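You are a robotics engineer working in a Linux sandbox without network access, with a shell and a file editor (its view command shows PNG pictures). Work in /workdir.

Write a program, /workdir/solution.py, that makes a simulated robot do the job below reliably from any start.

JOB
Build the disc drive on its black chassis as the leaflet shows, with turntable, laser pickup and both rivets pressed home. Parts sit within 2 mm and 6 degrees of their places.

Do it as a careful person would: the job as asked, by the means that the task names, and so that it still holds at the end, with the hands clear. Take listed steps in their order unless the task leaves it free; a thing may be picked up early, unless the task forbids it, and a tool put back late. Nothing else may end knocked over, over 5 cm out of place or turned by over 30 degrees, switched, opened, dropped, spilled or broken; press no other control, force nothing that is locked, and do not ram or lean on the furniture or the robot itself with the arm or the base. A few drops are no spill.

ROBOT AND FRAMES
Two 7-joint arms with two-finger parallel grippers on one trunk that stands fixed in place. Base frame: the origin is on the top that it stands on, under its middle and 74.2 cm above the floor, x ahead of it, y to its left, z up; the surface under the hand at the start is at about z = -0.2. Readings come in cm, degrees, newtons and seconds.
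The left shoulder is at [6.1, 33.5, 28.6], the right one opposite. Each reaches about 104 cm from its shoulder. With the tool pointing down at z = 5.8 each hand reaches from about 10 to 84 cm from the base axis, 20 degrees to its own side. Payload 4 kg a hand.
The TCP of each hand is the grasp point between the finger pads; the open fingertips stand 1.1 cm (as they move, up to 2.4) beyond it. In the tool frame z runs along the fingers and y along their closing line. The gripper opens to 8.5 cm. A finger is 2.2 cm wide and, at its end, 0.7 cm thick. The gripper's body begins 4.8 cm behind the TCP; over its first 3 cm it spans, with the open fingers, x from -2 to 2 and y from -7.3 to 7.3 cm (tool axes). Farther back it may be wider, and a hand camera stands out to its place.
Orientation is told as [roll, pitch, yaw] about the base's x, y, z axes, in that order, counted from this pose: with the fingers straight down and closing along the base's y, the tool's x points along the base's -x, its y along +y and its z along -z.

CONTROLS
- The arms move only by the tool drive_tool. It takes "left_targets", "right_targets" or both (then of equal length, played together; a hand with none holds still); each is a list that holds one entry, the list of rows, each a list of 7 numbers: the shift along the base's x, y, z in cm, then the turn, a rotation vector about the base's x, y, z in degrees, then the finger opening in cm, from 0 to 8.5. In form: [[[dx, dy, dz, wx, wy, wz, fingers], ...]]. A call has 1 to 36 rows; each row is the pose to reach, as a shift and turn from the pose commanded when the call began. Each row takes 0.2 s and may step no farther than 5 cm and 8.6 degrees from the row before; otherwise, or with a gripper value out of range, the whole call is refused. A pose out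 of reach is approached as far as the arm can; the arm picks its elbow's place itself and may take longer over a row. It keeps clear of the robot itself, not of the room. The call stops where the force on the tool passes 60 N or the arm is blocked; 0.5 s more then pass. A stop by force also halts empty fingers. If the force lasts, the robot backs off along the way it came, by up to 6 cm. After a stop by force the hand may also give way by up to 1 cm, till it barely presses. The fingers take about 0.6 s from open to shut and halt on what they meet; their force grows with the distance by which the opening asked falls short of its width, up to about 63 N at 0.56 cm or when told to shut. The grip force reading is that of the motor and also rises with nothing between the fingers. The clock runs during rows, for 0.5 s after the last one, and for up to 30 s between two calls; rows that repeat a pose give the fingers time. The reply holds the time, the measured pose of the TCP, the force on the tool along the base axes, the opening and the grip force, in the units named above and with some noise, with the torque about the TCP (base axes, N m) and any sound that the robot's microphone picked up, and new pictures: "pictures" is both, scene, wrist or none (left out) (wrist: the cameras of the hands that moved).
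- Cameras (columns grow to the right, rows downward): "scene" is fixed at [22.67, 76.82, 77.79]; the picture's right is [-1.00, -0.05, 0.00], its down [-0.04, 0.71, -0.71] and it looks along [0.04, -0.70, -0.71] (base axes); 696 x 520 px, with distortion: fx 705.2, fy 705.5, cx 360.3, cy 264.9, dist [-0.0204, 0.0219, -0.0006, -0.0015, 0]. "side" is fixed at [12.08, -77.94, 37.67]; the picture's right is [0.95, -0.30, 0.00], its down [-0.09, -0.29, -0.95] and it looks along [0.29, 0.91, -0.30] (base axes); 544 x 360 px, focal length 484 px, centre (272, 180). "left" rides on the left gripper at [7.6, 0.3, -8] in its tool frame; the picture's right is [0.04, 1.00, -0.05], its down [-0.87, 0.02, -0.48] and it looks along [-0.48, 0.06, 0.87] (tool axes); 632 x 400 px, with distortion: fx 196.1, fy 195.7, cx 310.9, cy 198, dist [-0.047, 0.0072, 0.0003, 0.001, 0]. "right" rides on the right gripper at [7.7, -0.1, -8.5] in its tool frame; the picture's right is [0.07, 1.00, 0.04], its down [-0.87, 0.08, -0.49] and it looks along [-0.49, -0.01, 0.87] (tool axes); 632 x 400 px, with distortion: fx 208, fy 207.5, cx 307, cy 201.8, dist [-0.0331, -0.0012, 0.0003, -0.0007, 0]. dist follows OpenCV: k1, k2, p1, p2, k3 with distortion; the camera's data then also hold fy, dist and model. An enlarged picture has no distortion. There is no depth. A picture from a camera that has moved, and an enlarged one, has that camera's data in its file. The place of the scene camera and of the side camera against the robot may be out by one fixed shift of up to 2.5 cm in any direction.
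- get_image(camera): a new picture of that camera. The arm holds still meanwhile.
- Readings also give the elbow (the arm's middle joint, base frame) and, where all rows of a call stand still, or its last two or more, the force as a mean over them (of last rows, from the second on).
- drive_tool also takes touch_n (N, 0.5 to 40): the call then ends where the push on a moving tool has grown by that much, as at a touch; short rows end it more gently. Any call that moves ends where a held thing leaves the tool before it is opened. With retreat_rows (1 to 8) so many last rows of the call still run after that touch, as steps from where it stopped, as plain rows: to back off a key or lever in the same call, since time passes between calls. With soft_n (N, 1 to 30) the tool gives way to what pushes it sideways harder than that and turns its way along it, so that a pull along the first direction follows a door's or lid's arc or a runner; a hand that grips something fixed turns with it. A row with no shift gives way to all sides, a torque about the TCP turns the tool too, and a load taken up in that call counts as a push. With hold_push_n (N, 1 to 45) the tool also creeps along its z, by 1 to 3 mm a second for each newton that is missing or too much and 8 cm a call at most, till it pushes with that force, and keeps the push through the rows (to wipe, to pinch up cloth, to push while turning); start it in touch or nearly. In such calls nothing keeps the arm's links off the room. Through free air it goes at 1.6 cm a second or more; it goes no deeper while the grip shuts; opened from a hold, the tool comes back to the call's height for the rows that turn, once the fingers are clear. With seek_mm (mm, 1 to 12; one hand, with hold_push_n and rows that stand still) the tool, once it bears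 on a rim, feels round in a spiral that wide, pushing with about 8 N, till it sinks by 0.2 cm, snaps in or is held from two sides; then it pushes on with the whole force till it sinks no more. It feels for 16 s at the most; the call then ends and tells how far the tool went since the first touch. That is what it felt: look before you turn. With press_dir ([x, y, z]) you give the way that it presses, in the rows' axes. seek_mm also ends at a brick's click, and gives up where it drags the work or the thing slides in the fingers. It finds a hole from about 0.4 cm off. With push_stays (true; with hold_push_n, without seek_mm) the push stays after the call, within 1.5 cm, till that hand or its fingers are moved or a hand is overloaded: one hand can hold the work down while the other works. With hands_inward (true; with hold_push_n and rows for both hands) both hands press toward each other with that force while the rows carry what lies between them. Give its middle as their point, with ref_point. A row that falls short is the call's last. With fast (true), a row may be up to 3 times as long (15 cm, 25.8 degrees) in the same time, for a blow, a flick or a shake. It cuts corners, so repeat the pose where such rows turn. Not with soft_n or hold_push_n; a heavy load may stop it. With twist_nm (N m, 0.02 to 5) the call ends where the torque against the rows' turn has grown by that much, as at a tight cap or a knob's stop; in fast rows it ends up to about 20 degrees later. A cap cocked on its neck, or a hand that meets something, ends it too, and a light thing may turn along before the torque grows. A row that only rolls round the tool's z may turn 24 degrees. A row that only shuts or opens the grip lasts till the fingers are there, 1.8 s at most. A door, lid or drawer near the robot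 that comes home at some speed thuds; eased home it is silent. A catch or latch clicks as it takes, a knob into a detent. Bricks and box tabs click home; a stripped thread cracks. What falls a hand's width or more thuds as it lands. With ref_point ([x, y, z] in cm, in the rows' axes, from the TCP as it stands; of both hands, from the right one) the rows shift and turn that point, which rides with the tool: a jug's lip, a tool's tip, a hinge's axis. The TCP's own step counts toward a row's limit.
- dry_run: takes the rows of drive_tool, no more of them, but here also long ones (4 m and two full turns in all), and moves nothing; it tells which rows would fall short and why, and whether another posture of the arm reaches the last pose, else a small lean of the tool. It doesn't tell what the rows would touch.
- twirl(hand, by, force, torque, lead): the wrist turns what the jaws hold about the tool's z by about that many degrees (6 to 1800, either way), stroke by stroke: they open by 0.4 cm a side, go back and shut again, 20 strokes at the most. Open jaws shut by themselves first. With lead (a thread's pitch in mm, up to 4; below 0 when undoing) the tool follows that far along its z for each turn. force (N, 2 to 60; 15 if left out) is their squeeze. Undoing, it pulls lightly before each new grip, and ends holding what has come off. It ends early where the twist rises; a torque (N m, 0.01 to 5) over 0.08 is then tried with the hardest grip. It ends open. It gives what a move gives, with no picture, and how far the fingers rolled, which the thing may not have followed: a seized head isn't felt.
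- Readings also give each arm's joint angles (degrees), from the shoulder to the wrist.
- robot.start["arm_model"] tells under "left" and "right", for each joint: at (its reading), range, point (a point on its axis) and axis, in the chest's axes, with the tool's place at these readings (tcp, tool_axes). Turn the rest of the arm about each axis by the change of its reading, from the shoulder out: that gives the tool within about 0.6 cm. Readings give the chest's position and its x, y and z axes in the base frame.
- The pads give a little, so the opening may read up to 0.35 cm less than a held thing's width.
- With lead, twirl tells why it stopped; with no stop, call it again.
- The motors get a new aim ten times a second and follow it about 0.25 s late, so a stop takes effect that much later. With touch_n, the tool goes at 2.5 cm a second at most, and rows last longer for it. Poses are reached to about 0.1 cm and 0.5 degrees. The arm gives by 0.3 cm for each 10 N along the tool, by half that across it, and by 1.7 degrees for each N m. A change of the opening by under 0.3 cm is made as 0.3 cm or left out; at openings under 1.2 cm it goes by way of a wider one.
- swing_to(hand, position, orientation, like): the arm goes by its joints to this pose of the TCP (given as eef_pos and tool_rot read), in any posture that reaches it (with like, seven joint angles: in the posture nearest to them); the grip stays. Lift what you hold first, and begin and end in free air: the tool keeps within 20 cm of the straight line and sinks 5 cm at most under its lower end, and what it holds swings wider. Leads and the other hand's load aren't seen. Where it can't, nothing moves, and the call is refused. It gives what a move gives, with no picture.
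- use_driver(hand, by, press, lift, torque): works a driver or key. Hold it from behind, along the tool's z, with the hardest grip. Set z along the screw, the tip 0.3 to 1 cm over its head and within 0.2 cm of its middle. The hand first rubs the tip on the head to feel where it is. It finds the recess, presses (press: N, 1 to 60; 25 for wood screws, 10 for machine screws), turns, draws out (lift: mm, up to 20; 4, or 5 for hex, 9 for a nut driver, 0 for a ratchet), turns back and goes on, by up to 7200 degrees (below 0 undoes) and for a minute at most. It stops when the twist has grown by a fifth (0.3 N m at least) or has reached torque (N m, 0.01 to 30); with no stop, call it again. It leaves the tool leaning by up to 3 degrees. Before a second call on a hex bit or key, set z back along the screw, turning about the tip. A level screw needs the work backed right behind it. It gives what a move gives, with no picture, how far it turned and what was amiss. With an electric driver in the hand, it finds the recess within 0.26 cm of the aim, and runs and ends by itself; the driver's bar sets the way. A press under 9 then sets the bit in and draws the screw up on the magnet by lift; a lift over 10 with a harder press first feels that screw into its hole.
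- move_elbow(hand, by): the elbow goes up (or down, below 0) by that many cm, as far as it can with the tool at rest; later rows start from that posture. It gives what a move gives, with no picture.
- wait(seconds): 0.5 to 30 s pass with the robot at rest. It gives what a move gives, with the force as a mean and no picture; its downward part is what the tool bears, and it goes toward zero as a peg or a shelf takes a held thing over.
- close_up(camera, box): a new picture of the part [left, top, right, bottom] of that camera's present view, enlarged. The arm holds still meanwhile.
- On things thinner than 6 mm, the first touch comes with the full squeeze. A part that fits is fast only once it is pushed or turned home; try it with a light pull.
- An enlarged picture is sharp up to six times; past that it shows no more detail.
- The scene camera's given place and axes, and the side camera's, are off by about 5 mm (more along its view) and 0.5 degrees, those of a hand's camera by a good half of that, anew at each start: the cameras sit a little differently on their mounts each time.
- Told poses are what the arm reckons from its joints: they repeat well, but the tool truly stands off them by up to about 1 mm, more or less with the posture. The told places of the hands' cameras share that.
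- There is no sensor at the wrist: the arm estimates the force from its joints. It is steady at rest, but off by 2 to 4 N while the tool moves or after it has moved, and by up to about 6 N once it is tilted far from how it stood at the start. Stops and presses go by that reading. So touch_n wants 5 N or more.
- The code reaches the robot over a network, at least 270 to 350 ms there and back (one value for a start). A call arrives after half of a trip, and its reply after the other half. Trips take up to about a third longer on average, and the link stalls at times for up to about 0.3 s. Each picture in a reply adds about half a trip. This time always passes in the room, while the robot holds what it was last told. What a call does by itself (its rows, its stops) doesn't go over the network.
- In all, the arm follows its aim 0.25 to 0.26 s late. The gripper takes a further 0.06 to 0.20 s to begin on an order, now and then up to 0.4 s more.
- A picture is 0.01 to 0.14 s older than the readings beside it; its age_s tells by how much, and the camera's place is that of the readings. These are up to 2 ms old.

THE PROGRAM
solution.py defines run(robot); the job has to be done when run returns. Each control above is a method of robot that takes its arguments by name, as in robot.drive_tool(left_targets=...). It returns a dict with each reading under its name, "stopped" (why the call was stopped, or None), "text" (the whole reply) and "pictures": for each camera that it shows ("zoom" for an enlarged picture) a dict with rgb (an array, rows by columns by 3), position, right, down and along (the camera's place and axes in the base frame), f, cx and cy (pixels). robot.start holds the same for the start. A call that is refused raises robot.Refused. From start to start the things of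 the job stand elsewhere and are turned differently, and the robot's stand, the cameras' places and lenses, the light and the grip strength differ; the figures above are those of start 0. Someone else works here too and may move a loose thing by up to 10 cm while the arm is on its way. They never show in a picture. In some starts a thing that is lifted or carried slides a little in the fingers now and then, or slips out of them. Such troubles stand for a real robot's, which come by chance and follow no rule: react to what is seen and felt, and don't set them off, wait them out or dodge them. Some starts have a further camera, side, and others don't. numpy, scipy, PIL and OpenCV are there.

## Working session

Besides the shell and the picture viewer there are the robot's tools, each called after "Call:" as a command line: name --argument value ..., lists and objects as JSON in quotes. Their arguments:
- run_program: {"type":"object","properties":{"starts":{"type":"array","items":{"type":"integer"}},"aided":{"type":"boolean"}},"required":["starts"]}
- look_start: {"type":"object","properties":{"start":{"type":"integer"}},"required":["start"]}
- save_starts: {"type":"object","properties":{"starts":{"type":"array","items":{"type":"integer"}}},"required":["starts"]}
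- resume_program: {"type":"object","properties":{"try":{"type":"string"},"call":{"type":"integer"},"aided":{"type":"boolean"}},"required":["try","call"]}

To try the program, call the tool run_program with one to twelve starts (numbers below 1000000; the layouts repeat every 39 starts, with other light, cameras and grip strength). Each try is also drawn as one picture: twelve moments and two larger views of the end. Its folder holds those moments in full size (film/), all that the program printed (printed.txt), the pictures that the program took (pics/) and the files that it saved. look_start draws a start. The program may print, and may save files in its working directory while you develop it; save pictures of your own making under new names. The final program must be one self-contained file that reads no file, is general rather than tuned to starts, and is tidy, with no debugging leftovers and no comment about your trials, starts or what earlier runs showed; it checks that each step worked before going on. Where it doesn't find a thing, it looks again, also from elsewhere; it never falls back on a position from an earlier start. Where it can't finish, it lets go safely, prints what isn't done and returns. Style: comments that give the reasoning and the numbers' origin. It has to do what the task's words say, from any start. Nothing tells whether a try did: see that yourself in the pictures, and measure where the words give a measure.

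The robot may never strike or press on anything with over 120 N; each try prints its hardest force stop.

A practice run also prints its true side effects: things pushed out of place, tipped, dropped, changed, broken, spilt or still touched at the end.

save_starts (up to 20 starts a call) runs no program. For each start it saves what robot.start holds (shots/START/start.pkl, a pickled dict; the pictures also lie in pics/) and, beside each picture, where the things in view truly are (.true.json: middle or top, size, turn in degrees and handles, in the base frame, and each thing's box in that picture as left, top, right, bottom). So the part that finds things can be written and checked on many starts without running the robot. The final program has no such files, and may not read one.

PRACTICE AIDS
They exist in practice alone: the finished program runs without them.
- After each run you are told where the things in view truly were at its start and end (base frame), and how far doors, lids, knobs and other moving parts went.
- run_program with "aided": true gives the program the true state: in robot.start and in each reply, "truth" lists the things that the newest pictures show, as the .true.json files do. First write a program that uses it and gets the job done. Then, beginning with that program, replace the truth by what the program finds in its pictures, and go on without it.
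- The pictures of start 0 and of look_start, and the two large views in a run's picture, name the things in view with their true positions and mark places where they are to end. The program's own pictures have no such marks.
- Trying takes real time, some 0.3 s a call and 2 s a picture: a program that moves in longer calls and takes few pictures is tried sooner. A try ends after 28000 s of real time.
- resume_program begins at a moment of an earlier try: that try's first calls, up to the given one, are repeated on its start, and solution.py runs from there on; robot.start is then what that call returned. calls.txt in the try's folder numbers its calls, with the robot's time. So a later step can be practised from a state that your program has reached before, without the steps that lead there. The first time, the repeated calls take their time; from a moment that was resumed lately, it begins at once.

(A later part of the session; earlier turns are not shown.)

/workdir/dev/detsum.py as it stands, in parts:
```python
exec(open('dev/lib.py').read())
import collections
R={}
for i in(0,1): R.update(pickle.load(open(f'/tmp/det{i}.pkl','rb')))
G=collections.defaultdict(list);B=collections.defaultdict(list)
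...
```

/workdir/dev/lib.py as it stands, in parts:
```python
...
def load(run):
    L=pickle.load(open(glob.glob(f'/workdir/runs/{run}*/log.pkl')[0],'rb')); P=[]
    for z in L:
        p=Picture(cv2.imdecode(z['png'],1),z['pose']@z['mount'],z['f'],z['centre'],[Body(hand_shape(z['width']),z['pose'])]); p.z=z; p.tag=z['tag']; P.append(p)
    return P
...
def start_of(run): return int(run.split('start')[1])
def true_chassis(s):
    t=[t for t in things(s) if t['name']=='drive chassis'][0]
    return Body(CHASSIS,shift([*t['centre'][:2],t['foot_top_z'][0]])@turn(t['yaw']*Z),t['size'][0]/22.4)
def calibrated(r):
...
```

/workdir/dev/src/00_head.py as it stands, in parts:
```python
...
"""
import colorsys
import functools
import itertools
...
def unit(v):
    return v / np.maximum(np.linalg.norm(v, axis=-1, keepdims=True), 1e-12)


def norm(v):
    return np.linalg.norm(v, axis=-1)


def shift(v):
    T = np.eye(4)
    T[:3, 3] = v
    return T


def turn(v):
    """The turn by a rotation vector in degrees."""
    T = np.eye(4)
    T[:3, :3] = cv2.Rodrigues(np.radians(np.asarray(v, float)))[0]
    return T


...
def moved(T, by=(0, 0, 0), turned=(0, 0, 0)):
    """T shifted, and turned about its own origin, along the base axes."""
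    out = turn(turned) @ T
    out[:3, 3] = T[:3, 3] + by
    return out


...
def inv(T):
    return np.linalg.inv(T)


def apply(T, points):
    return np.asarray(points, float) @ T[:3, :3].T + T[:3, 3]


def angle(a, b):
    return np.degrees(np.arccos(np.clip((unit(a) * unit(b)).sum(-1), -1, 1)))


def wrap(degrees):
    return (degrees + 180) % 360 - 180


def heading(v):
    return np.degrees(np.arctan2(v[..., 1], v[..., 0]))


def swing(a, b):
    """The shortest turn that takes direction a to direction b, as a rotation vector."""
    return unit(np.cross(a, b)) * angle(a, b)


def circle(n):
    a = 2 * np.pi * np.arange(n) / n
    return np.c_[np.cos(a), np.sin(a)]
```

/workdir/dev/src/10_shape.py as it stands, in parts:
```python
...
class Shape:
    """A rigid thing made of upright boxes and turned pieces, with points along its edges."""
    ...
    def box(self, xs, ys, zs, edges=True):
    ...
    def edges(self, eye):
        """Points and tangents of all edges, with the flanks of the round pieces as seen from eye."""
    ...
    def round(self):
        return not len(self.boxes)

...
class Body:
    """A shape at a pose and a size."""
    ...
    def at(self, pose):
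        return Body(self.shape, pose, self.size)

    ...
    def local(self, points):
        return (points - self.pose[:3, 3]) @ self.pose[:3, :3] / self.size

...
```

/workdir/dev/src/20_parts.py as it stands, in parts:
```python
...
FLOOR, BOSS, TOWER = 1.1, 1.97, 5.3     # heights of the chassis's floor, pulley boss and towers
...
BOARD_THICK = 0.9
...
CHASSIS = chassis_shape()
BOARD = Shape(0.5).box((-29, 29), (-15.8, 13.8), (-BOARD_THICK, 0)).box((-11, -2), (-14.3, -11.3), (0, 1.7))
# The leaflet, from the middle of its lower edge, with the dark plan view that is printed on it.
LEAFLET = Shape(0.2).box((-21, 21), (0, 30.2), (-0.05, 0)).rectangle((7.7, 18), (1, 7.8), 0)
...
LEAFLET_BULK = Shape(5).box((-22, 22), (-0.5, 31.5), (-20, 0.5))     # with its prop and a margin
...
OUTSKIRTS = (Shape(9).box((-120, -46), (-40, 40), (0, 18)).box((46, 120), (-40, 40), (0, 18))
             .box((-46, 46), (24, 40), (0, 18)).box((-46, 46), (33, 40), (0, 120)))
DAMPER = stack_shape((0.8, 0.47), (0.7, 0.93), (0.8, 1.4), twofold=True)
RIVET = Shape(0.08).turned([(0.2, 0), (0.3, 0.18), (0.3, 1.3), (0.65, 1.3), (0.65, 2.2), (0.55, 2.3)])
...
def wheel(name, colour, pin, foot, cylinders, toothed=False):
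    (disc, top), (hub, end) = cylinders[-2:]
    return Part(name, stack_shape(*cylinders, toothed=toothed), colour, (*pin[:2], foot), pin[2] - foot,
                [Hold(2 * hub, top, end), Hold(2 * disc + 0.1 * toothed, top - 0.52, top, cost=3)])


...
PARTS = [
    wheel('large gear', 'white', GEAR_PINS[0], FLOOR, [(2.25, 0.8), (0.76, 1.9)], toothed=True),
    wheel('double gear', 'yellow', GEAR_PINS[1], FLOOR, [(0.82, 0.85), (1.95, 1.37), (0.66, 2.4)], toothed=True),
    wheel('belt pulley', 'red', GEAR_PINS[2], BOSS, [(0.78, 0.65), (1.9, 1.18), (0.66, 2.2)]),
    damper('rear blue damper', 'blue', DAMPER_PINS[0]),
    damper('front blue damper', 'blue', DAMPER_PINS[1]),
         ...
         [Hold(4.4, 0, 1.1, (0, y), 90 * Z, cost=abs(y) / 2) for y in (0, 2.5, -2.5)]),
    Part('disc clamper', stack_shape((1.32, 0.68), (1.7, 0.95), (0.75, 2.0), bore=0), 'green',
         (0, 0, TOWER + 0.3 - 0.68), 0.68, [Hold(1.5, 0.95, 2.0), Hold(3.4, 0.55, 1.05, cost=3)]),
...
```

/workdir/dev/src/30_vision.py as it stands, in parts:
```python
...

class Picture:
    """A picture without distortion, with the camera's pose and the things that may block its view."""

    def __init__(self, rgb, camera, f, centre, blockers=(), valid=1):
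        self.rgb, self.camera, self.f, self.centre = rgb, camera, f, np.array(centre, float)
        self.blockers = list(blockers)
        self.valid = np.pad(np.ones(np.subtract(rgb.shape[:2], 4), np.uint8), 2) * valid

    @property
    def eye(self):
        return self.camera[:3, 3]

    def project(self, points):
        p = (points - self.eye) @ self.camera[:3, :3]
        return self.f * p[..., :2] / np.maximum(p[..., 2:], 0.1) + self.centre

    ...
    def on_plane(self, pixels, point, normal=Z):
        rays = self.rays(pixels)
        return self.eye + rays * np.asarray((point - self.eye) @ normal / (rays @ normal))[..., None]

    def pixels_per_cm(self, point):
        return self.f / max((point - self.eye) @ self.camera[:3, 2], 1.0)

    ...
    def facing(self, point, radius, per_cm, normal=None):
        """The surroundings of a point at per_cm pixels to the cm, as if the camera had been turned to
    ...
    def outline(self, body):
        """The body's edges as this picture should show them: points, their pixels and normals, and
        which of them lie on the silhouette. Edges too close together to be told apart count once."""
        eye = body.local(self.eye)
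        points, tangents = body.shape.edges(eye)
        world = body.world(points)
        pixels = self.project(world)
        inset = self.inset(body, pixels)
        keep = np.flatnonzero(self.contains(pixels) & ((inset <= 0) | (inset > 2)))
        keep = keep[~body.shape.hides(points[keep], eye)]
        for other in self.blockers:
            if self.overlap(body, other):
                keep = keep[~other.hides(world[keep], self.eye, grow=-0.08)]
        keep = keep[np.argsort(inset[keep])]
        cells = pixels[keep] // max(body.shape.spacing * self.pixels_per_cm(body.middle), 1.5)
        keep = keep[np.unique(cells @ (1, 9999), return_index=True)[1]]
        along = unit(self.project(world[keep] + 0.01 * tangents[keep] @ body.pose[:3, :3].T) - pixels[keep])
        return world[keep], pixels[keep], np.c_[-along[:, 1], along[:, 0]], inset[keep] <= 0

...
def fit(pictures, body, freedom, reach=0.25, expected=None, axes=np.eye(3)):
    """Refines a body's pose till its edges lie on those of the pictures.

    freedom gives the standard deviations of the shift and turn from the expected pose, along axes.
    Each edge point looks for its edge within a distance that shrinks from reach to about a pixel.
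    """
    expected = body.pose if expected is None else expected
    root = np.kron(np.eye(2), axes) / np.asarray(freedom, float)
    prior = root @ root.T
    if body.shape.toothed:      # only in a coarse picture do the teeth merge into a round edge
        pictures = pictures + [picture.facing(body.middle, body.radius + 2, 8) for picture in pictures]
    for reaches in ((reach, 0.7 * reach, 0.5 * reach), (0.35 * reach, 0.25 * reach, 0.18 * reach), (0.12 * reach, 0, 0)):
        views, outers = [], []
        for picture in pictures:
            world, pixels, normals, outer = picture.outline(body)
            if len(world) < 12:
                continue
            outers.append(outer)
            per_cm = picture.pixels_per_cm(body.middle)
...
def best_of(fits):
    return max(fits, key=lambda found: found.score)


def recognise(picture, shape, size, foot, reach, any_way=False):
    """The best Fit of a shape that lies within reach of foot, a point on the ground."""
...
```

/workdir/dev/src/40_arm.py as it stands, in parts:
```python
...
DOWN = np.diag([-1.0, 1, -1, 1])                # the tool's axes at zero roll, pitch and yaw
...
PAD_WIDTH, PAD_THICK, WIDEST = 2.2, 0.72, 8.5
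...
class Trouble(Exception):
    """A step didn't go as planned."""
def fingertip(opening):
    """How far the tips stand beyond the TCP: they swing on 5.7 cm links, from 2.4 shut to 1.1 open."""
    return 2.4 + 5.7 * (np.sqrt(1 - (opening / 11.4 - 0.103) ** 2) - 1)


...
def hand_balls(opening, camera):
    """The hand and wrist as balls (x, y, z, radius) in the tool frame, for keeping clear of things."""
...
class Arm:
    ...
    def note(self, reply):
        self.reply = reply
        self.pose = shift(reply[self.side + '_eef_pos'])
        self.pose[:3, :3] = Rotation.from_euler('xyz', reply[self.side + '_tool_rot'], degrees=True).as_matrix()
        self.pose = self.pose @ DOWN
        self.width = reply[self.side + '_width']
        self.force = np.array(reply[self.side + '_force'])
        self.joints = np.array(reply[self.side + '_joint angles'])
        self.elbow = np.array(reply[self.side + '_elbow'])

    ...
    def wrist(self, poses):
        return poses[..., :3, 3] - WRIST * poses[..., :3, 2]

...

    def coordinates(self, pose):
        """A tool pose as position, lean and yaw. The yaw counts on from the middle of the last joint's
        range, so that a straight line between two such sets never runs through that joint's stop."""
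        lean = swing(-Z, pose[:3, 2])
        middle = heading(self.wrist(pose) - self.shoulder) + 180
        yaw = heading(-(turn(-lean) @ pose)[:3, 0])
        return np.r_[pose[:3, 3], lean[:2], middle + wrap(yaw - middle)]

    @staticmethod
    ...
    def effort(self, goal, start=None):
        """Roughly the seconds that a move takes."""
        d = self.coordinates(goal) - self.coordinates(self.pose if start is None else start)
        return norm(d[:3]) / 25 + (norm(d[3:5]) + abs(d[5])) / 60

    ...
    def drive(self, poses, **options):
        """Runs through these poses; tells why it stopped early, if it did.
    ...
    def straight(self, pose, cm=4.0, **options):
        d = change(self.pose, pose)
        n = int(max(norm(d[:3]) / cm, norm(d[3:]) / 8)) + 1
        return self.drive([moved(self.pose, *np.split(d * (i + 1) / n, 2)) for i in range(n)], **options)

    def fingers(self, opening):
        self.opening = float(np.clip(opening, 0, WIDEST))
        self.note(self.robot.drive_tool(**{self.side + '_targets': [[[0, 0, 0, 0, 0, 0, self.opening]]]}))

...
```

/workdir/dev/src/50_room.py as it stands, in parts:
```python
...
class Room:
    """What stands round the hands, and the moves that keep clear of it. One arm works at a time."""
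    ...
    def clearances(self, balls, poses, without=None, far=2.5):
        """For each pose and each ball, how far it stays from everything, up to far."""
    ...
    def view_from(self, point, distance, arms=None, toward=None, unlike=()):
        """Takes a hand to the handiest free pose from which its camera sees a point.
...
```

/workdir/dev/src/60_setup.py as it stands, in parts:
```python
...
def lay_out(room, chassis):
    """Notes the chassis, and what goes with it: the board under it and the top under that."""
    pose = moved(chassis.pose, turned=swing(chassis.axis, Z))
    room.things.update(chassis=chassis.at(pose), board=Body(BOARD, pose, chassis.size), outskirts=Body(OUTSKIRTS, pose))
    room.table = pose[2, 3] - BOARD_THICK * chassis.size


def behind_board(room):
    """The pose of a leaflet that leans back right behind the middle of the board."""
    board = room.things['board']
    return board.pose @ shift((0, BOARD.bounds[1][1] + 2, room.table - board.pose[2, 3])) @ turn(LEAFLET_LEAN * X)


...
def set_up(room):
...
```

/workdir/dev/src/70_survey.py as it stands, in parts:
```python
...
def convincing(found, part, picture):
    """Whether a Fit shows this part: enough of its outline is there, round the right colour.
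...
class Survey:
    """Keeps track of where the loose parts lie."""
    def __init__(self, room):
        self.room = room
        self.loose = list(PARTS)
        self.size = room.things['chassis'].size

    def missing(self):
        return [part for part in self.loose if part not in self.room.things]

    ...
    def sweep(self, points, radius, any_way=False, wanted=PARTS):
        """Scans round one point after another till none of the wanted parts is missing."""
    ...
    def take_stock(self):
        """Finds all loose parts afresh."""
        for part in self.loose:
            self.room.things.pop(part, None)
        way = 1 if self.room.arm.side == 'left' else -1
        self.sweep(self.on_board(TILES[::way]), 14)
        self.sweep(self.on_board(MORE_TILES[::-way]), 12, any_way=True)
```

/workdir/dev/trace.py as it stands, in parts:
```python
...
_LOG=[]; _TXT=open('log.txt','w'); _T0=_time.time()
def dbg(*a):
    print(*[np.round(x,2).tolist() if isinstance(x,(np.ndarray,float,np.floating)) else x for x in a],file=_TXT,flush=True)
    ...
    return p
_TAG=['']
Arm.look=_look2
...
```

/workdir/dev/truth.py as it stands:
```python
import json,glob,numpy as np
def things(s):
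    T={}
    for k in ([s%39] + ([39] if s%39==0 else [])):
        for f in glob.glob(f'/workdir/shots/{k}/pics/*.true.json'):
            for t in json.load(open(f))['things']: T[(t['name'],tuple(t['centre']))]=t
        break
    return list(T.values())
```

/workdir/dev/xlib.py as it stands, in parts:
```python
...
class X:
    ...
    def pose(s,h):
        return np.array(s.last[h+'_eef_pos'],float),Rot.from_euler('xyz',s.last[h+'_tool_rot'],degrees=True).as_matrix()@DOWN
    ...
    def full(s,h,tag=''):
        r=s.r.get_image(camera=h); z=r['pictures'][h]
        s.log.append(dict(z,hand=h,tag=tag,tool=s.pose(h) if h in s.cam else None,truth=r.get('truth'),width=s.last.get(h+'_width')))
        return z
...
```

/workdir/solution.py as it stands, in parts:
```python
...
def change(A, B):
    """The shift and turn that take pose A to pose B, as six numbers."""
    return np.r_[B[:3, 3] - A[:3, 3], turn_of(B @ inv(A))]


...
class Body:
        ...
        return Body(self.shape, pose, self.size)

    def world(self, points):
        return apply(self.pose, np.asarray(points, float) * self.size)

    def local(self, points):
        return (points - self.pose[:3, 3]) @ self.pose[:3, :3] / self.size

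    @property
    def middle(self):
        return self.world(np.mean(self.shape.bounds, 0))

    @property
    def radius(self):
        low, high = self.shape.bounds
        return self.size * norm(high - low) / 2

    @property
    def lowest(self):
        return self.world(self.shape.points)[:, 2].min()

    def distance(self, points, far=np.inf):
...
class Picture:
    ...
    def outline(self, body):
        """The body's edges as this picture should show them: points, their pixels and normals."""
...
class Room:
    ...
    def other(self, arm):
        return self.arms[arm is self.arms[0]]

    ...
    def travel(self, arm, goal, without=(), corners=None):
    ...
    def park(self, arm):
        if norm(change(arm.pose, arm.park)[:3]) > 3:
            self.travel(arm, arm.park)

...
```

View /workdir/view/m.png

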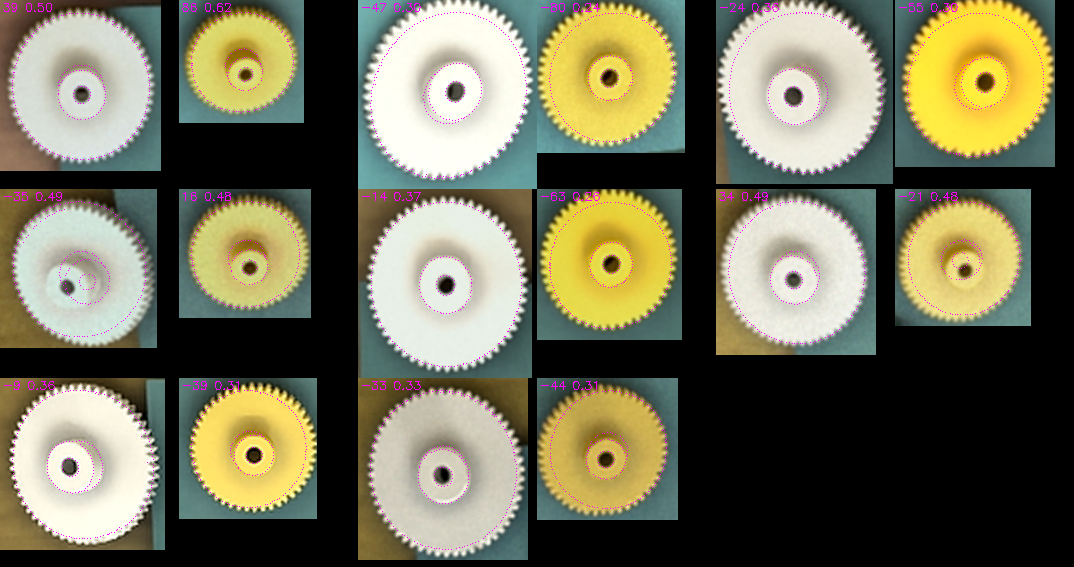

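```bash
cd /workdir && python3 - <<'EOF'
import re
p='dev/src/30_vision.py'; s=open(p).read()
s=s.replace("""        points, tangents = body.shape.edges(eye)
        world = body.world(points)
""","""        points, tangents = body.shape.edges(eye)
        per_cm = self.pixels_per_cm(body.middle)
        if body.shape.toothed and per_cm > 1.3 * COARSE:    # only the hub has smooth edges
            hub = norm(points[:, :2]) < body.shape.cones[-1, 2] + 0.01
            points, tangents = points[hub], tangents[hub]
        world = body.world(points)
""")
s=s.replace("max(body.shape.spacing * self.pixels_per_cm(body.middle), 1.5)","max(body.shape.spacing * per_cm, 1.5)")
s=s.replace("""    if body.shape.toothed:      # only in a coarse picture do the teeth merge into a round edge
        pictures = pictures + [picture.facing(body.middle, body.radius + 2, 8) for picture in pictures]""","""    if body.shape.toothed:
        pictures = pictures + [picture.facing(body.middle, body.radius + 2, COARSE) for picture in pictures]""")
s=s.replace("""class Picture:""","""COARSE = 7.5    # pixels to the cm at which a gear's teeth, 0.27 apart, merge into a round edge


class Picture:""")
open(p,'w').write(s)
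EOF
cat > dev/t.py <<'EOF'
exec(open('dev/lib.py').read())
CAL=pickle.load(open('dev/cal.pkl','rb')); ims=[]
for r in list(CAL):
    P,ch=calibrated(r); T=things(start_of(r))
    dz=ch.pose[2,3]-[t for t in T if t['name']=='drive chassis'][0]['foot_top_z'][0]; o=[]
    for part in [PARTS[i] for i in (0,1,2,11)]:
        for t in [t for t in T if t['name']==part.name]:
            foot=np.r_[t['centre'][:2],t['foot_top_z'][0]+dz]
            p=min([p for p in P if p.tag=='tile'],key=lambda p:norm(p.z['point']-foot))
            f=recognise(p,part.shape,ch.size,foot,1.2); g=fit([p],f.body,(5,5,5,5,5,5),.2); g=fit([p],g.body,(5,5,5,5,5,5),.2)
            o.append('%4.0f %.2f -> %4.0f %.2f k=%.3f'%(f.score,f.rim,g.score,g.rim,norm(f.body.middle-p.eye)/norm(g.body.middle-p.eye)))
    print(*o,sep=' | ')
EOF
python3 dev/t.py
```

```text
  78 0.54 ->  113 0.83 k=1.031 |   94 0.80 ->   96 0.87 k=1.016 |  118 0.80 ->  117 0.80 k=0.993 |   60 0.66 ->   63 0.68 k=0.987
  96 0.54 ->  138 0.91 k=1.033 |   54 0.48 ->  106 0.90 k=1.058 |  131 0.82 ->  141 0.87 k=0.989 |   81 0.75 ->  105 0.83 k=0.981
 106 0.68 ->  146 0.90 k=1.030 |   55 0.47 ->  124 0.91 k=1.061 |  187 0.95 ->  191 0.95 k=1.002 |   83 0.77 ->  113 0.90 k=0.971
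  25 0.68 ->   39 0.72 k=1.037 |   87 0.75 ->  104 0.87 k=1.027 |  161 0.93 ->  161 0.93 k=0.999 |   79 0.73 ->  110 0.85 k=0.976
 115 0.77 ->  133 0.92 k=1.020 |   70 0.49 ->  108 0.87 k=1.049 |  139 0.93 ->  139 0.93 k=1.000 |   93 0.82 ->  120 0.93 k=0.973
  65 0.48 ->  118 0.90 k=1.042 |   61 0.64 ->   95 0.90 k=1.040 |  150 0.96 ->  152 0.96 k=0.997 |   85 0.81 ->  104 0.90 k=0.973
 105 0.65 ->  147 0.89 k=1.035 |   88 0.65 ->  128 0.93 k=1.043 |  174 0.94 ->  175 0.94 k=0.998 |   87 0.80 ->  104 0.88 k=0.979
  85 0.54 ->  138 0.88 k=1.046 |   41 0.37 ->   44 0.36 k=0.975 |  145 0.90 ->  146 0.91 k=1.002 |  108 0.84 ->  109 0.84 k=0.998
  92 0.62 ->  135 0.88 k=1.041 |  102 0.71 ->  131 0.91 k=1.033 |  159 0.94 ->  158 0.94 k=1.000 |  117 0.85 ->  148 0.94 k=0.981
```

```bash
cd /workdir && python3 - <<'EOF'
def sub(p,a,b):
    s=open(p).read(); assert s.count(a)==1,(p,a,s.count(a)); open(p,'w').write(s.replace(a,b))
p='dev/src/20_parts.py'
sub(p,"(2.25, 0.8)","(2.33, 0.8)"); sub(p,"(1.95, 1.37)","(2.03, 1.37)"); sub(p,"(1.7, 0.95)","(1.67, 0.95)")
sub(p,"2 * disc + 0.1 * toothed","2 * disc")
sub(p,"BOARD = Shape(0.5).box((-29, 29), (-15.8, 13.8), (-BOARD_THICK, 0)).box((-11, -2), (-14.3, -11.3), (0, 1.7))",
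"BOARD = Shape(0.5).box((-29, 29), (-15.8, 13.8), (-BOARD_THICK, 0))\nBLOCK = Shape(0.5).box((-11, -2), (-14.3, -11.3), (0, 1.7))     # the wooden one that is fixed to the board")
p='dev/src/60_setup.py'
sub(p,"""    room.things.update(chassis=chassis.at(pose), board=Body(BOARD, pose, chassis.size), outskirts=Body(OUTSKIRTS, pose))""",
"""    room.things.update(chassis=chassis.at(pose), board=Body(BOARD, pose, chassis.size),
                       block=Body(BLOCK, pose, chassis.size), outskirts=Body(OUTSKIRTS, pose))""")
p='dev/src/00_head.py'
sub(p,"    return unit(np.cross(a, b)) * angle(a, b)","    return unit(np.cross(a, b)) * angle(a, b)[..., None]")
sub(p,"import colorsys\n","import collections\nimport colorsys\n")
p='dev/src/40_arm.py'
sub(p,'''    def coordinates(self, pose):
        """A tool pose as''','''    def coordinates(self, poses):
        """Tool poses as''')
sub(p,"""        lean = swing(-Z, pose[:3, 2])
        middle = heading(self.wrist(pose) - self.shoulder) + 180
        yaw = heading(-(turn(-lean) @ pose)[:3, 0])
        return np.r_[pose[:3, 3], lean[:2], middle + wrap(yaw - middle)]
""","""        R = poses @ DOWN
        middle = heading(self.wrist(poses) - self.shoulder) + 180
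        yaw = np.degrees(np.arctan2(R[..., 1, 0] - R[..., 0, 1], R[..., 0, 0] + R[..., 1, 1]))
        return np.concatenate([R[..., :3, 3], swing(Z, R[..., :3, 2])[..., :2], (middle + wrap(yaw - middle))[..., None]], -1)
""")
sub(p,"return norm(d[:3]) / 25 + (norm(d[3:5]) + abs(d[5])) / 60","return norm(d[..., :3]) / 25 + (norm(d[..., 3:5]) + abs(d[..., 5])) / 60")
EOF
cat >> dev/src/70_survey.py <<'EOF'

    def search(self, part):
        """Finds a part that has fallen or been moved: first near where it last was, then everywhere."""
        if part in self.lost_at:
            foot = np.r_[self.lost_at[part][:2], self.room.things['board'].pose[2, 3]]
            for radius in 7, 13:
                self.sweep([foot], radius, True, [part])
            self.sweep(foot + np.c_[6 * circle(4), [0] * 4], 8, True, [part])
        if part in self.missing():
            self.take_stock()
        if part in self.missing():
            raise Trouble('the %s is nowhere to be seen' % part.name)

    def lose(self, part, point):
        self.room.things.pop(part, None)
        self.lost_at[part] = point

    def grounded(self, pictures, body):
        """Sets a body on the surface that it nearly lies on, and flat if it nearly is. Pictures tell
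        the distance least well, and this takes that doubt out."""
        room = self.room
        levels = np.r_[room.table, room.things['board'].world(np.outer((0, FLOOR), Z))[:, 2]]
        level = levels[1 if room.things['board'].distance(np.r_[body.middle[:2], room.table][None])[0] < 0.01 else 0]
        if (abs(room.things['chassis'].local(body.middle)[:2]) < (10.5, 6.5)).all():
            level = levels[2]
        upright = swing(body.axis, np.sign(body.axis[2]) * Z)
        flat = np.radians(norm(upright)) * body.radius < 0.22 and abs(body.lowest - level) < 0.5
        if flat:
            body = body.at(shift(body.middle) @ turn(upright) @ shift(-body.middle) @ body.pose)
        else:
            level = min(level, room.table, key=lambda level: abs(level - body.lowest))
        if abs(body.lowest - level) > (0.6 if flat else 0.25):
            return body
        sight = pictures[0].eye - body.middle
        body = body.at(moved(body.pose, sight * (level - body.lowest) / sight[2]))
        tilt = 0.02 if flat else 1
        return fit(pictures, body, (0.3, 0.3, 0.002, tilt, tilt, 3), 0.12).body

    def inspect(self, part):
        """Measures how a part lies, from close by and from two sides."""
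        room = self.room
        if part in self.missing():
            self.search(part)
        body, pictures = room.things[part], []
        distance = 19 + body.radius
        while len(pictures) < 2:
            room.view_from(body.middle, distance, unlike=[picture.eye for picture in pictures])
            pictures.append(room.see(body.middle, body.radius + 2.5, part))
            freedom = (0.7, 0.7, 0.7, *[20 / body.radius] * 3)
            found = fit(pictures, fit(pictures, body, freedom, 0.45).body, freedom, 0.2)
            if len(pictures) == 1:
                foot = pictures[0].on_plane(pictures[0].project(body.middle), body.lowest * Z)
                found = best_of([found, recognise(pictures[0], part.shape, self.size, foot, 2, part in self.lost_at)])
            if not convincing(found, part, pictures[0]):
                self.lose(part, body.middle)
                raise Trouble("the %s isn't where it was" % part.name)
            body = found.body
        room.things[part] = self.grounded(pictures, body)
        return room.things[part]
EOF
sed -i 's/        self.loose = list(PARTS)/        self.loose = list(PARTS)\n        self.lost_at = {}/' dev/src/70_survey.py
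cat > dev/src/80_plan.py <<'EOF'


# ------------------------------------------------------------------------------------------------
# Choosing a grip. Costs are on one rough scale, on which leaning the tool by 30 degrees costs 1.
# ------------------------------------------------------------------------------------------------

# Where a part may be let go: its poses, their costs, and how far above them it may be released.
Goals = collections.namedtuple('Goals', 'poses costs lifts')
# Where the tool takes or leaves a part, and how far the fingers may open there.
Stance = collections.namedtuple('Stance', 'pose opening lift')
Plan = collections.namedtuple('Plan', 'cost arm width pick place')


def alike(body):
    """The poses in which a body looks as it does; a round one by steps, from that with a level y axis."""
    shape, middle = body.shape, shift(body.size * np.mean(body.shape.bounds, 0))
    turns = [np.eye(4)] + [middle @ turn(180 * (Y if shape.round else Z)) @ inv(middle)] * shape.twofold
    if shape.round:
        turns = [turn((heading(body.pose[2, :2]) + spin) * Z) @ T for T in turns for spin in range(0, 360, 15)]
    return body.pose @ np.array(turns)


def seat_goals(part, seat):
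    """A part that is more than half way onto its pin drops, or can be pressed, the rest of the way."""
    poses = alike(seat)
    return Goals(poses, np.zeros(len(poses)), seat.size * part.entry * np.array([0, 0.15, 0.3, 0.45]))


def resting_goals(room, part, body):
    """Open spots on either half of the board, for a part that can't go to its seat in one grip.
    It should come out nearer to upright; a rivet can't stand on its point, so it is laid on its side."""
    poses, costs = [], []
    for side in (-1, 1):
        grid = room.things['board'].world([(side * x, y, 0) for x in range(14, 25) for y in range(-11, 8)])
        space = np.min([other.distance(grid) for name, other in room.things.items() if name not in (part, 'board')], 0)
        spot = grid[np.argmax(np.minimum(space, body.radius + 6) - 0.01 * norm(grid - grid.mean(0)))]
        if space.max() < body.radius + 0.5:
            continue
        for yaw, tilt, axis in itertools.product(range(0, 360, 30), range(-150, 181, 30), (Y,) if part.shape.round else (X, Y)):
            lying = body.at(turn(yaw * Z) @ turn(tilt * axis))
            poses.append(moved(lying.pose, spot - (*lying.middle[:2], lying.lowest)))
            tilt = min(abs(tilt), 180 - abs(tilt)) if part.shape is DAMPER else abs(tilt)
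            costs.append(0.15 * abs(tilt - 90 * (part.shape is RIVET)))
    return Goals(np.reshape(poses, (-1, 4, 4)), np.array(costs), (0, 0.3, 0.7))


def grips(hold, size, pitch):
    """Tool poses in a part's frame that take a hold, pitched about the closing line: (cost, pose).
    The less of the hold's length lies well on the pads, the more it costs."""
    frame = moved(hold.frame, (size - 1) * hold.frame[:3, 3]) @ turn(pitch * Y) @ DOWN
    line = np.outer(np.linspace(-0.48, 0.48, 25) * size * hold.length, hold.frame[:3, 2] @ frame[:3, :3])
    found = []
    for aside, depth in itertools.product((0, -0.45, 0.45, -0.85, 0.85), np.arange(0.1, 1.35, 0.1)):
        contact = size * hold.length * np.mean((abs(line[:, 0] + aside) < PAD_WIDTH / 2 - 0.08) & (line[:, 2] < depth - 0.12))
        if contact > 0.28:
            found.append((hold.cost + 2 / contact + abs(aside) + 0.1 / depth,
                          frame @ shift((-aside, 0, depth - fingertip(size * hold.width)))))
    return found


def posture_costs(arm, tools):
    """The cost of leaning the tool and of nearing a joint's stop, at each pose and on the way up from it."""
    lean = angle(tools[:, :3, 2], -Z)
    slack = np.minimum(arm.slack(tools), arm.slack(shift(6 * Z) @ tools))
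    return np.where((lean < 81) & (slack > 2), (lean / 30) ** 2 + 0.2 * np.maximum(15 - slack, 0), np.inf)


def stances(room, arm, part, width, tools, costs, lifts=(0,)):
    """Adds the cost of a tight spot to that of each tool pose, and gives each its Stance. To gain
    room the fingers may open less, or stay higher."""
    totals, chosen = np.full(len(tools), np.inf), {}
    for extra, spare, lift in sorted((6 * lift + 3 * (1 - spare), spare, lift) for spare in (1, 0.5) for lift in lifts):
        todo = np.flatnonzero(costs + extra < np.minimum(totals, totals.min(initial=np.inf) + 1))
        if len(todo):
            shut = hand_balls(width, arm.mount)
            balls = np.r_[hand_balls(width + spare, arm.mount), shut[shut[:, 2] > fingertip(width) - 0.5]]
            gaps = room.clearances(balls, shift(lift * Z) @ tools[todo], part, far=0.3).min(1)
            for i, total in zip(todo, costs[todo] + extra + np.where(gaps > 0.06, 60 * (0.3 - gaps) ** 2, np.inf)):
                if total < totals[i]:
                    totals[i], chosen[i] = total, Stance(tools[i], width + spare, lift)
    return totals, chosen


def plan_move(room, part, goals, whim=0.0):
    """The cheapest Plan to take a part from where it lies to one of the goals in one grip, or None.

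    Grips are tried in the order of what they cost at least. whim shakes up that order after a failure.
    """
    body, choices, dice = room.things[part], [], np.random.default_rng()
    lying = alike(body)
    for hold, pitch in itertools.product(part.holds, range(0 if part.shape.round else -165, 181, 15)):
        family = grips(hold, body.size, pitch)
        for arm, flip in itertools.product(room.arms, (np.eye(4), turn(180 * Z)) if family else ()):
            picks, places = lying @ family[0][1] @ flip, goals.poses @ family[0][1] @ flip
            costs = ((posture_costs(arm, picks) + 0.2 * arm.effort(picks))[:, None] + 0.4 * arm.effort(places, picks[:, None])
                     + posture_costs(arm, places) + goals.costs + 1.5 * (arm is not room.arm) + whim * dice.random((len(picks), 1)))
            least = costs.min(initial=np.inf)
            choices += [(least + cost, cost, costs, arm, body.size * hold.width, grip @ flip) for cost, grip in family]
    best = Plan(np.inf, *[None] * 4)
    for least, cost, costs, arm, width, grip in sorted(choices, key=lambda choice: choice[0]):
        if least >= best.cost - 0.7:
            break
        balls = hand_balls(width + 0.4, arm.mount)
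        if (body.distance(apply(body.pose @ grip, balls[:, :3])) - balls[:, 3]).min() < 0.12:
            continue
        costs = np.where(costs + cost < best.cost, costs + cost, np.inf)
        totals, picks = stances(room, arm, part, width, lying @ grip, costs.min(1))
        i = totals.argmin()
        if totals[i] < best.cost:
            totals, places = stances(room, arm, part, width, goals.poses @ grip, costs[i] - costs[i].min() + totals[i], goals.lifts)
            if totals.min() < best.cost:
                best = Plan(totals.min(), arm, width, picks[i], places[totals.argmin()])
    return best if best.arm else None


def plan_release(room, part, width, goals):
    """The best Stance in which to leave the part that the hand at work holds, or None."""
    arm = room.arm
    tools = goals.poses @ inv(arm.held.pose)
    costs = posture_costs(arm, tools) + goals.costs + arm.effort(tools)
    totals, places = stances(room, arm, part, width, tools, costs, goals.lifts)
    return places[totals.argmin()] if places else None
EOF
cat > dev/plantest.py <<'EOF'
exec(open('dev/lib.py').read())
def kind(p): return {'damper':'rubber damper','rivet':'push rivet','turntable':'disc turntable'}.get(p.name.split()[-1],p.name)
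class Rb: pass
def fake_room(s):
    rb=Rb(); rb.start=pickle.load(open(f'shots/{s}/start.pkl','rb')); room=Room(rb); ch=true_chassis(s); lay_out(room,ch)
    room.things['leaflet']=Body(LEAFLET_BULK,behind_board(room)@shift((5,0,0)))
    for a in room.arms: a.pose=a.park
    T=things(s)
    for part in PARTS:
        c=[t for t in T if t['name']==kind(part)]
        if not c: continue
        t=c[0]; T.remove(t); b=Body(part.shape,turn(t['yaw']*Z)@turn(t['tilt']*Y),ch.size); b=b.at(moved(b.pose,t['centre']-b.middle))
        lv=min((room.table,ch.pose[2,3]),key=lambda l:abs(l-b.lowest)); room.things[part]=b.at(moved(b.pose,(lv-b.lowest)*Z))
    return room,ch
if __name__=='__main__':
  for s in map(int,sys.argv[1:]):
    try: room,ch=fake_room(s)
    except IndexError: continue
    o=[]
    for part in PARTS:
        seat=Body(part.shape,ch.pose@shift(np.multiply(part.seat,ch.size)),ch.size)
        if part in room.things:
            t0=time.time(); p=plan_move(room,part,seat_goals(part,seat)); st=''
            if p is None: p=plan_move(room,part,resting_goals(room,part,room.things[part])); st='STAGE '
            nm=part.name.split()[-1][:4]
            if p is None: o.append(nm+' NONE')
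            else:
                room.arm=p.arm
                l=[angle(q.pose[:3,2],-Z) for q in(p.pick,p.place)]
                if len(sys.argv)<4 or st or p.cost>8 or time.time()-t0>4: o.append('%s%s %s c%.0f l%.0f/%.0f lift%.1f sp%.1f/%.1f %.0fs'%(st,nm,p.arm.side[0],p.cost,*l,p.place.lift,p.pick.opening-p.width,p.place.opening-p.width,time.time()-t0))
        room.things[part]=seat
    print(s,' | '.join(o),flush=True)
EOF
export OMP_NUM_THREADS=1; python3 dev/plantest.py 0 1
```

```text
0 gear l c5 l0/0 lift0.0 sp1.0/1.0 0s | gear l c4 l0/0 lift0.0 sp1.0/1.0 0s | pull l c4 l0/0 lift0.0 sp1.0/1.0 0s | damp r c6 l0/0 lift0.0 sp1.0/1.0 3s | damp r c5 l0/0 lift0.0 sp1.0/1.0 1s | damp r c4 l0/0 lift0.0 sp1.0/1.0 1s | damp r c4 l0/0 lift0.0 sp1.0/1.0 1s | fram r c5 l0/0 lift0.0 sp1.0/1.0 0s | turn l c7 l0/0 lift0.0 sp1.0/1.0 1s | pick l c6 l0/0 lift0.1 sp1.0/1.0 0s | brid l c5 l0/0 lift0.0 sp1.0/1.0 0s | clam l c6 l15/15 lift0.0 sp1.0/1.0 0s | rive l c24 l30/60 lift0.6 sp1.0/1.0 3s | rive l c20 l21/75 lift0.0 sp0.5/1.0 5s
1 gear r c4 l0/0 lift0.0 sp1.0/1.0 0s | gear r c4 l0/0 lift0.0 sp1.0/1.0 0s | pull r c4 l0/0 lift0.0 sp1.0/1.0 0s | damp r c6 l0/0 lift0.0 sp1.0/1.0 5s | damp r c5 l0/0 lift0.0 sp1.0/1.0 2s | damp r c4 l0/0 lift0.0 sp1.0/1.0 1s | damp r c5 l0/0 lift0.0 sp1.0/1.0 2s | fram r c7 l0/0 lift0.0 sp1.0/1.0 1s | turn l c7 l0/0 lift0.0 sp1.0/1.0 2s | pick l c13 l30/30 lift0.2 sp1.0/1.0 1s | brid l c6 l0/0 lift0.0 sp1.0/1.0 0s | clam l c6 l31/0 lift0.0 sp1.0/1.0 0s | STAGE rive l c5 l0/0 lift0.0 sp1.0/1.0 2s | rive r c24 l60/30 lift0.6 sp1.0/1.0 4s
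```

```bash
cd /workdir && cat > dev/src/90_job.py <<'EOF'


# ------------------------------------------------------------------------------------------------
# The job
# ------------------------------------------------------------------------------------------------

TOUCH = 7       # the force reading is off by up to 4 N on the move
PRESS = 42      # push fits take up to about 36 N
ATTEMPTS = 8


class Job:
    def __init__(self, room):
        self.room, self.survey = room, Survey(room)
        self.size = room.things['chassis'].size

    def seat(self, part):
        return Body(part.shape, self.room.things['chassis'].pose @ shift(self.size * np.array(part.seat)), self.size)

    def seat_for(self, part, body):
        """The body in its seat, turned no more than it needs to be."""
        seat = self.seat(part)
        if not part.shape.round:
            return body.at(min(alike(seat), key=lambda pose: norm(change(body.pose, pose)[3:])))
        end = np.sign(body.axis[2]) if part.shape.twofold else 1
        upright = body.at(moved(body.pose, turned=swing(body.axis, end * Z)))
        return body.at(moved(upright.pose, seat.middle - upright.middle))

    def off_seat(self, part, body):
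        """How far a body is beside its seat, above it and turned from it."""
        goal = self.seat_for(part, body)
        off = body.middle - goal.middle
        return norm(off[:2]), off[2], norm(change(goal.pose, body.pose)[3:])

    def on_pin(self, part, body):
        aside, above, turned = self.off_seat(part, body)
        return aside < 0.25 and turned < 12 and -0.35 < above < 0.85 * self.size * part.entry

    def refit_chassis(self, picture):
        """Seen by the same camera from the same pose as the held part, so their errors cancel."""
        chassis = self.room.things['chassis']
        found = fit([picture], chassis, (0.3, 0.3, 0.1, 0.1, 0.1, 1), 0.25)
        dbg('chassis', found.match, found.score, change(chassis.pose, found.body.pose))
        if found.match < 0.3:
            raise Trouble("the chassis isn't where it was")
        self.room.things['chassis'] = found.body

    def in_hand(self, part, freedom, reach):
        """Measures how the part sits in the fingers."""
        arm = self.room.arm
        picture = self.room.see(apply(arm.pose, arm.held.middle), min(arm.held.radius + 1, 6), part)
        expected = arm.held.at(arm.pose @ arm.held.pose)
        found = fit([picture], expected, freedom, reach)
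        found = fit([picture], found.body, freedom, 0.12, expected.pose)
        dbg('in hand', found.match, found.rim, found.score, change(expected.pose, found.body.pose))
        show(picture, found.body)
        if found.match < 0.3:
            raise Trouble("the %s doesn't show between the fingers" % part.name)
        arm.held = found.body.at(inv(arm.pose) @ found.body.pose)

    def pick(self, part, plan):
        room, arm, body = self.room, plan.arm, self.room.things[part]
        closing = plan.pick.pose[:3, 1]
        back = 2.2 * unit(Z - closing * closing[2])
        arm.opening = plan.pick.opening
        room.travel(arm, moved(plan.pick.pose, back))
        picture = room.see(body.middle, min(body.radius + 1.5, 6), part)
        found = fit([picture], body, (0.2, 0.2, 0.005, 0.1, 0.1, 1), 0.25)
        dbg('before grip', found.match, found.rim, found.score, change(body.pose, found.body.pose))
        show(picture, found.body)
        if found.match < 0.3:
            self.survey.lose(part, body.middle)
            raise Trouble("the %s isn't where it was" % part.name)
        room.things[part] = found.body
        goal = found.body.pose @ inv(body.pose) @ plan.pick.pose
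        arm.settle(moved(goal, 0.75 * back))
        if arm.straight(goal, 0.3, touch_n=TOUCH) and norm(change(arm.pose, goal)[:3]) > 0.15:
            raise Trouble('the fingers met something on their way down to the %s' % part.name)
        arm.fingers(plan.width - part.squeeze)
        dbg('gripped', plan.width, arm.width, arm.grip)
        if not arm.holding:
            raise Trouble('the fingers missed the %s' % part.name)
        arm.held = body.at(inv(arm.pose) @ found.body.pose)
        self.in_hand(part, (0.15, 0.15, 0.01, 1.5, 1.5, 3), 0.25)
        del room.things[part]
        arm.straight(moved(arm.pose, 2.5 * Z), 1)

    def let_go(self, part, opening):
        arm = self.room.arm
        self.room.things[part], arm.held = arm.held.at(arm.pose @ arm.held.pose), None
        arm.fingers(opening)
        arm.straight(moved(arm.pose, 3.5 * Z), 1.2)

    def set_down(self, part, place):
        room, arm = self.room, self.room.arm
        room.travel(arm, moved(place.pose, (place.lift + 1) * Z))
        arm.straight(moved(place.pose, place.lift * Z), 0.2, touch_n=TOUCH)
        self.let_go(part, place.opening)
        self.survey.lost_at[part] = room.things[part].middle

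    def insert(self, part, place):
        room, arm = self.room, self.room.arm
        entry = self.size * part.entry
        room.travel(arm, moved(place.pose, (entry + 1.0) * Z))
        self.in_hand(part, (0.08, 0.08, 0.1, 4, 4, 4), 0.35)
        picture = room.see(self.seat(part).middle, 9, 'chassis')
        picture.blockers.append(arm.held.at(arm.pose @ arm.held.pose))
        self.refit_chassis(picture)
        show(picture, room.things['chassis'])
        goal = self.seat_for(part, arm.held.at(arm.pose @ arm.held.pose)).pose @ inv(arm.held.pose)
        arm.settle(moved(goal, (entry + 0.3) * Z))
        arm.straight(moved(goal, place.lift * Z), 0.15, touch_n=TOUCH)
        dbg('down', change(goal, arm.pose), 'entry', entry, 'lift', place.lift)
        if arm.pose[2, 3] - goal[2, 3] > max(entry - 0.35, place.lift + 0.1):
            arm.drive([arm.pose] * 2, hold_push_n=10, seek_mm=3, press_dir=[0, 0, -1])
            dbg('sought', change(goal, arm.pose), arm.reply['text'][:400])
            if arm.pose[2, 3] - goal[2, 3] > max(entry - 0.35, place.lift + 0.1):
                raise Trouble("the %s doesn't go in" % part.name)
        self.let_go(part, place.opening)

    def press(self, part, force):
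        """Presses on the part's top with the shut fingertips; tells how far above its seat that ends."""
        room, arm, seat = self.room, self.room.arm, self.seat(part)
        top = moved(seat.pose, seat.world(part.press_at) - seat.pose[:3, 3] + fingertip(0) * Z)
        tools = np.array([top @ turn(yaw * Z) @ DOWN for yaw in range(90, 450, 15 if part.shape.round else 180)])
        gaps = room.clearances(hand_balls(0, arm.mount), tools, part, far=0.5).min(1)
        tool = tools[np.argmin(posture_costs(arm, tools) + arm.effort(tools) - 20 * gaps)]
        arm.fingers(0)
        room.travel(arm, moved(tool, (self.size * part.entry + 0.6) * Z))
        arm.settle(moved(tool, (self.size * part.entry + 0.2) * Z))
        arm.straight(moved(tool, -0.2 * Z), 0.15, touch_n=TOUCH)
        dbg('touched', change(tool, arm.pose))
        arm.drive([arm.pose] * 8, hold_push_n=force)
        dbg('pressed', change(tool, arm.pose), arm.reply['text'][:400])
        above = arm.pose[2, 3] - tool[2, 3]
        arm.straight(moved(arm.pose, 4.5 * Z), 1.2)
        return above

    def behold(self, part, body):
        """How a part that was just let go sits; None if it doesn't show near its seat."""
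        picture = self.room.see(body.middle, min(body.radius + 1.5, 6), part)
        goal = self.seat_for(part, body)
        freedom = (0.03, 0.03, 0.5, 3, 3, 1)
        found = best_of(fit([picture], fit([picture], start, freedom, 0.3, goal.pose).body, freedom, 0.12, goal.pose)
                        for start in (goal, body))
        dbg('behold', found.match, found.rim, found.score, change(goal.pose, found.body.pose))
        show(picture, found.body)
        return found.body if found.match > 0.3 else None

    def attempt(self, part, whim):
        """One go at a part; tells whether it is home."""
        room = self.room
        body = self.survey.inspect(part)
        dbg('lies', body.middle, angle(body.axis, Z), body.lowest - room.table)
        if not self.on_pin(part, body):
            direct = plan_move(room, part, seat_goals(part, self.seat(part)), whim)
            plan = direct or plan_move(room, part, resting_goals(room, part, body), whim)
            if not plan:
                raise Trouble("the fingers can't get at the %s" % part.name)
            dbg('plan', bool(direct), plan.cost, plan.arm.side, angle(plan.pick.pose[:3, 2], -Z), angle(plan.place.pose[:3, 2], -Z), plan.place.lift)
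            self.pick(part, plan)
            if not direct:
                self.set_down(part, plan.place)
                return False
            self.insert(part, plan.place)
            body = self.behold(part, room.things[part])
        if body and part.press_at and self.on_pin(part, body):
            room.things[part] = body
            self.press(part, PRESS)
            body = self.behold(part, body)
        if not body or not self.on_pin(part, body):
            self.survey.lose(part, self.seat(part).middle)
            raise Trouble("the %s didn't stay in its seat" % part.name)
        room.things[part] = self.seat_for(part, body)
        return True

    def recover(self, part):
        """Frees the hand after trouble: what it still holds is set down, what it lost is noted as lost."""
        room, arm = self.room, self.room.arm
        if arm.held and arm.holding:
            arm.straight(moved(arm.pose, 3 * Z), 1)
            place = plan_release(room, part, arm.width + 0.2, resting_goals(room, part, arm.held))
            try:
                if place and arm.holding:
                    return self.set_down(part, place)
            except Trouble:
                pass
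        if arm.held:
            self.survey.lose(part, apply(arm.pose, arm.held.middle))
            arm.held = None
        arm.fingers(arm.width + 0.5)
        arm.straight(moved(arm.pose, 3 * Z), 1.5)

    def install(self, part):
        for attempt in range(ATTEMPTS):
            dbg('==', part.name, attempt)
            try:
                if self.attempt(part, whim=min(attempt // 2, 2)):
                    return self.survey.loose.remove(part)
            except Trouble as trouble:
                print('Trying again: %s.' % trouble)
                dbg('TROUBLE', trouble)
                self.recover(part)
        raise Trouble("the %s couldn't be fitted" % part.name)


def run(robot):
    room = Room(robot)
    loose = PARTS
    try:
        set_up(room)
        job = Job(room)
        loose = job.survey.loose
        job.survey.take_stock()
        for part in PARTS:
            job.install(part)
    except (Trouble, robot.Refused) as trouble:
        print('Stopped: %s.' % trouble)
    try:
        room.park()
    except (Trouble, robot.Refused) as trouble:
        print('Not parked: %s.' % trouble)
    print('Not done: %s.' % ', '.join(part.name for part in loose) if loose else 'The drive is built.')
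EOF
python3 - <<'EOF'
def sub(p,a,b):
    s=open(p).read(); assert s.count(a)==1,(p,a,s.count(a)); open(p,'w').write(s.replace(a,b))
p='dev/src/40_arm.py'
sub(p,"""        self.force = np.array(reply[self.side + '_force'])
""","""        self.grip = reply[self.side + '_gripper_force']
        self.force = np.array(reply[self.side + '_force'])
""")
sub(p,"""    # Reach
""","""    @property
    def holding(self):
        return self.grip > 3 and self.width > self.opening + 0.03

    # Reach
""")
sub(p,"""    def fingers(self, opening):""","""    def settle(self, pose):
        \"\"\"Goes to a pose close by, and corrects till the readings agree with it.\"\"\"
        for _ in range(3):
            self.straight(pose, 0.6)
            miss = change(self.pose, pose)
            if norm(miss[:3]) < 0.025 and norm(miss[3:]) < 0.3:
                break

    def fingers(self, opening):""")
p='dev/trace.py'
sub(p,"_TAG=['']","""def show(p,*bodies):
    import sys
    _LOG[p.index].setdefault('px',[]).extend(p.outline(b)[1].astype(np.float16) for b in bodies); _LOG[p.index]['tag']=_TAG[0]+':'+sys._getframe(1).f_code.co_name
    _LOG[p.index].setdefault('bodies',[]).extend((b.pose,b.size) for b in bodies)
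_att=Job.attempt
def _att2(self,part,*a,**k): _TAG[0]=part.name; return _att(self,part,*a,**k)
Job.attempt=_att2
_gr=Survey.grounded
def _gr2(self,pics,body,*a,**k):
    b=_gr(self,pics,body,*a,**k); dbg('grounded',change(body.pose,b.pose))
    for p in pics: show(p,b)
    return b
Survey.grounded=_gr2
_sc=Survey.scan
def _sc2(self,*a,**k):
    m=self.missing(); t=_time.time(); _sc(self,*a,**k); dbg('scan',a[0],a[1:],'%.0fs'%(_time.time()-t),[(p.name,self.room.things[p].middle.round(1).tolist()) for p in m if p in self.room.things])
Survey.scan=_sc2
_lo=lay_out
def lay_out(room,c): dbg('lay_out',c.pose[:3,3],heading(c.pose[:3,0]),round(c.size,4),change(room.arm.told_mount,room.arm.mount),room.arm.gains); _lo(room,c)
_fl=find_leaflet
def find_leaflet(room): _fl(room); b=room.things['leaflet']; dbg('leaflet',b.shape is LEAFLET_BULK,room.things['chassis'].local(b.pose[:3,3]),b.size)
_TAG=['']""")
EOF
cat > dev/build.sh <<'EOF'
#!/bin/sh
cd /workdir && cat dev/src/*.py dev/trace.py > solution.py && python3 -c "import ast;ast.parse(open('solution.py').read())"
EOF
chmod +x dev/build.sh; dev/build.sh; python3 -m pyflakes solution.py 2>/dev/null | head
```

```text
(no output)
```

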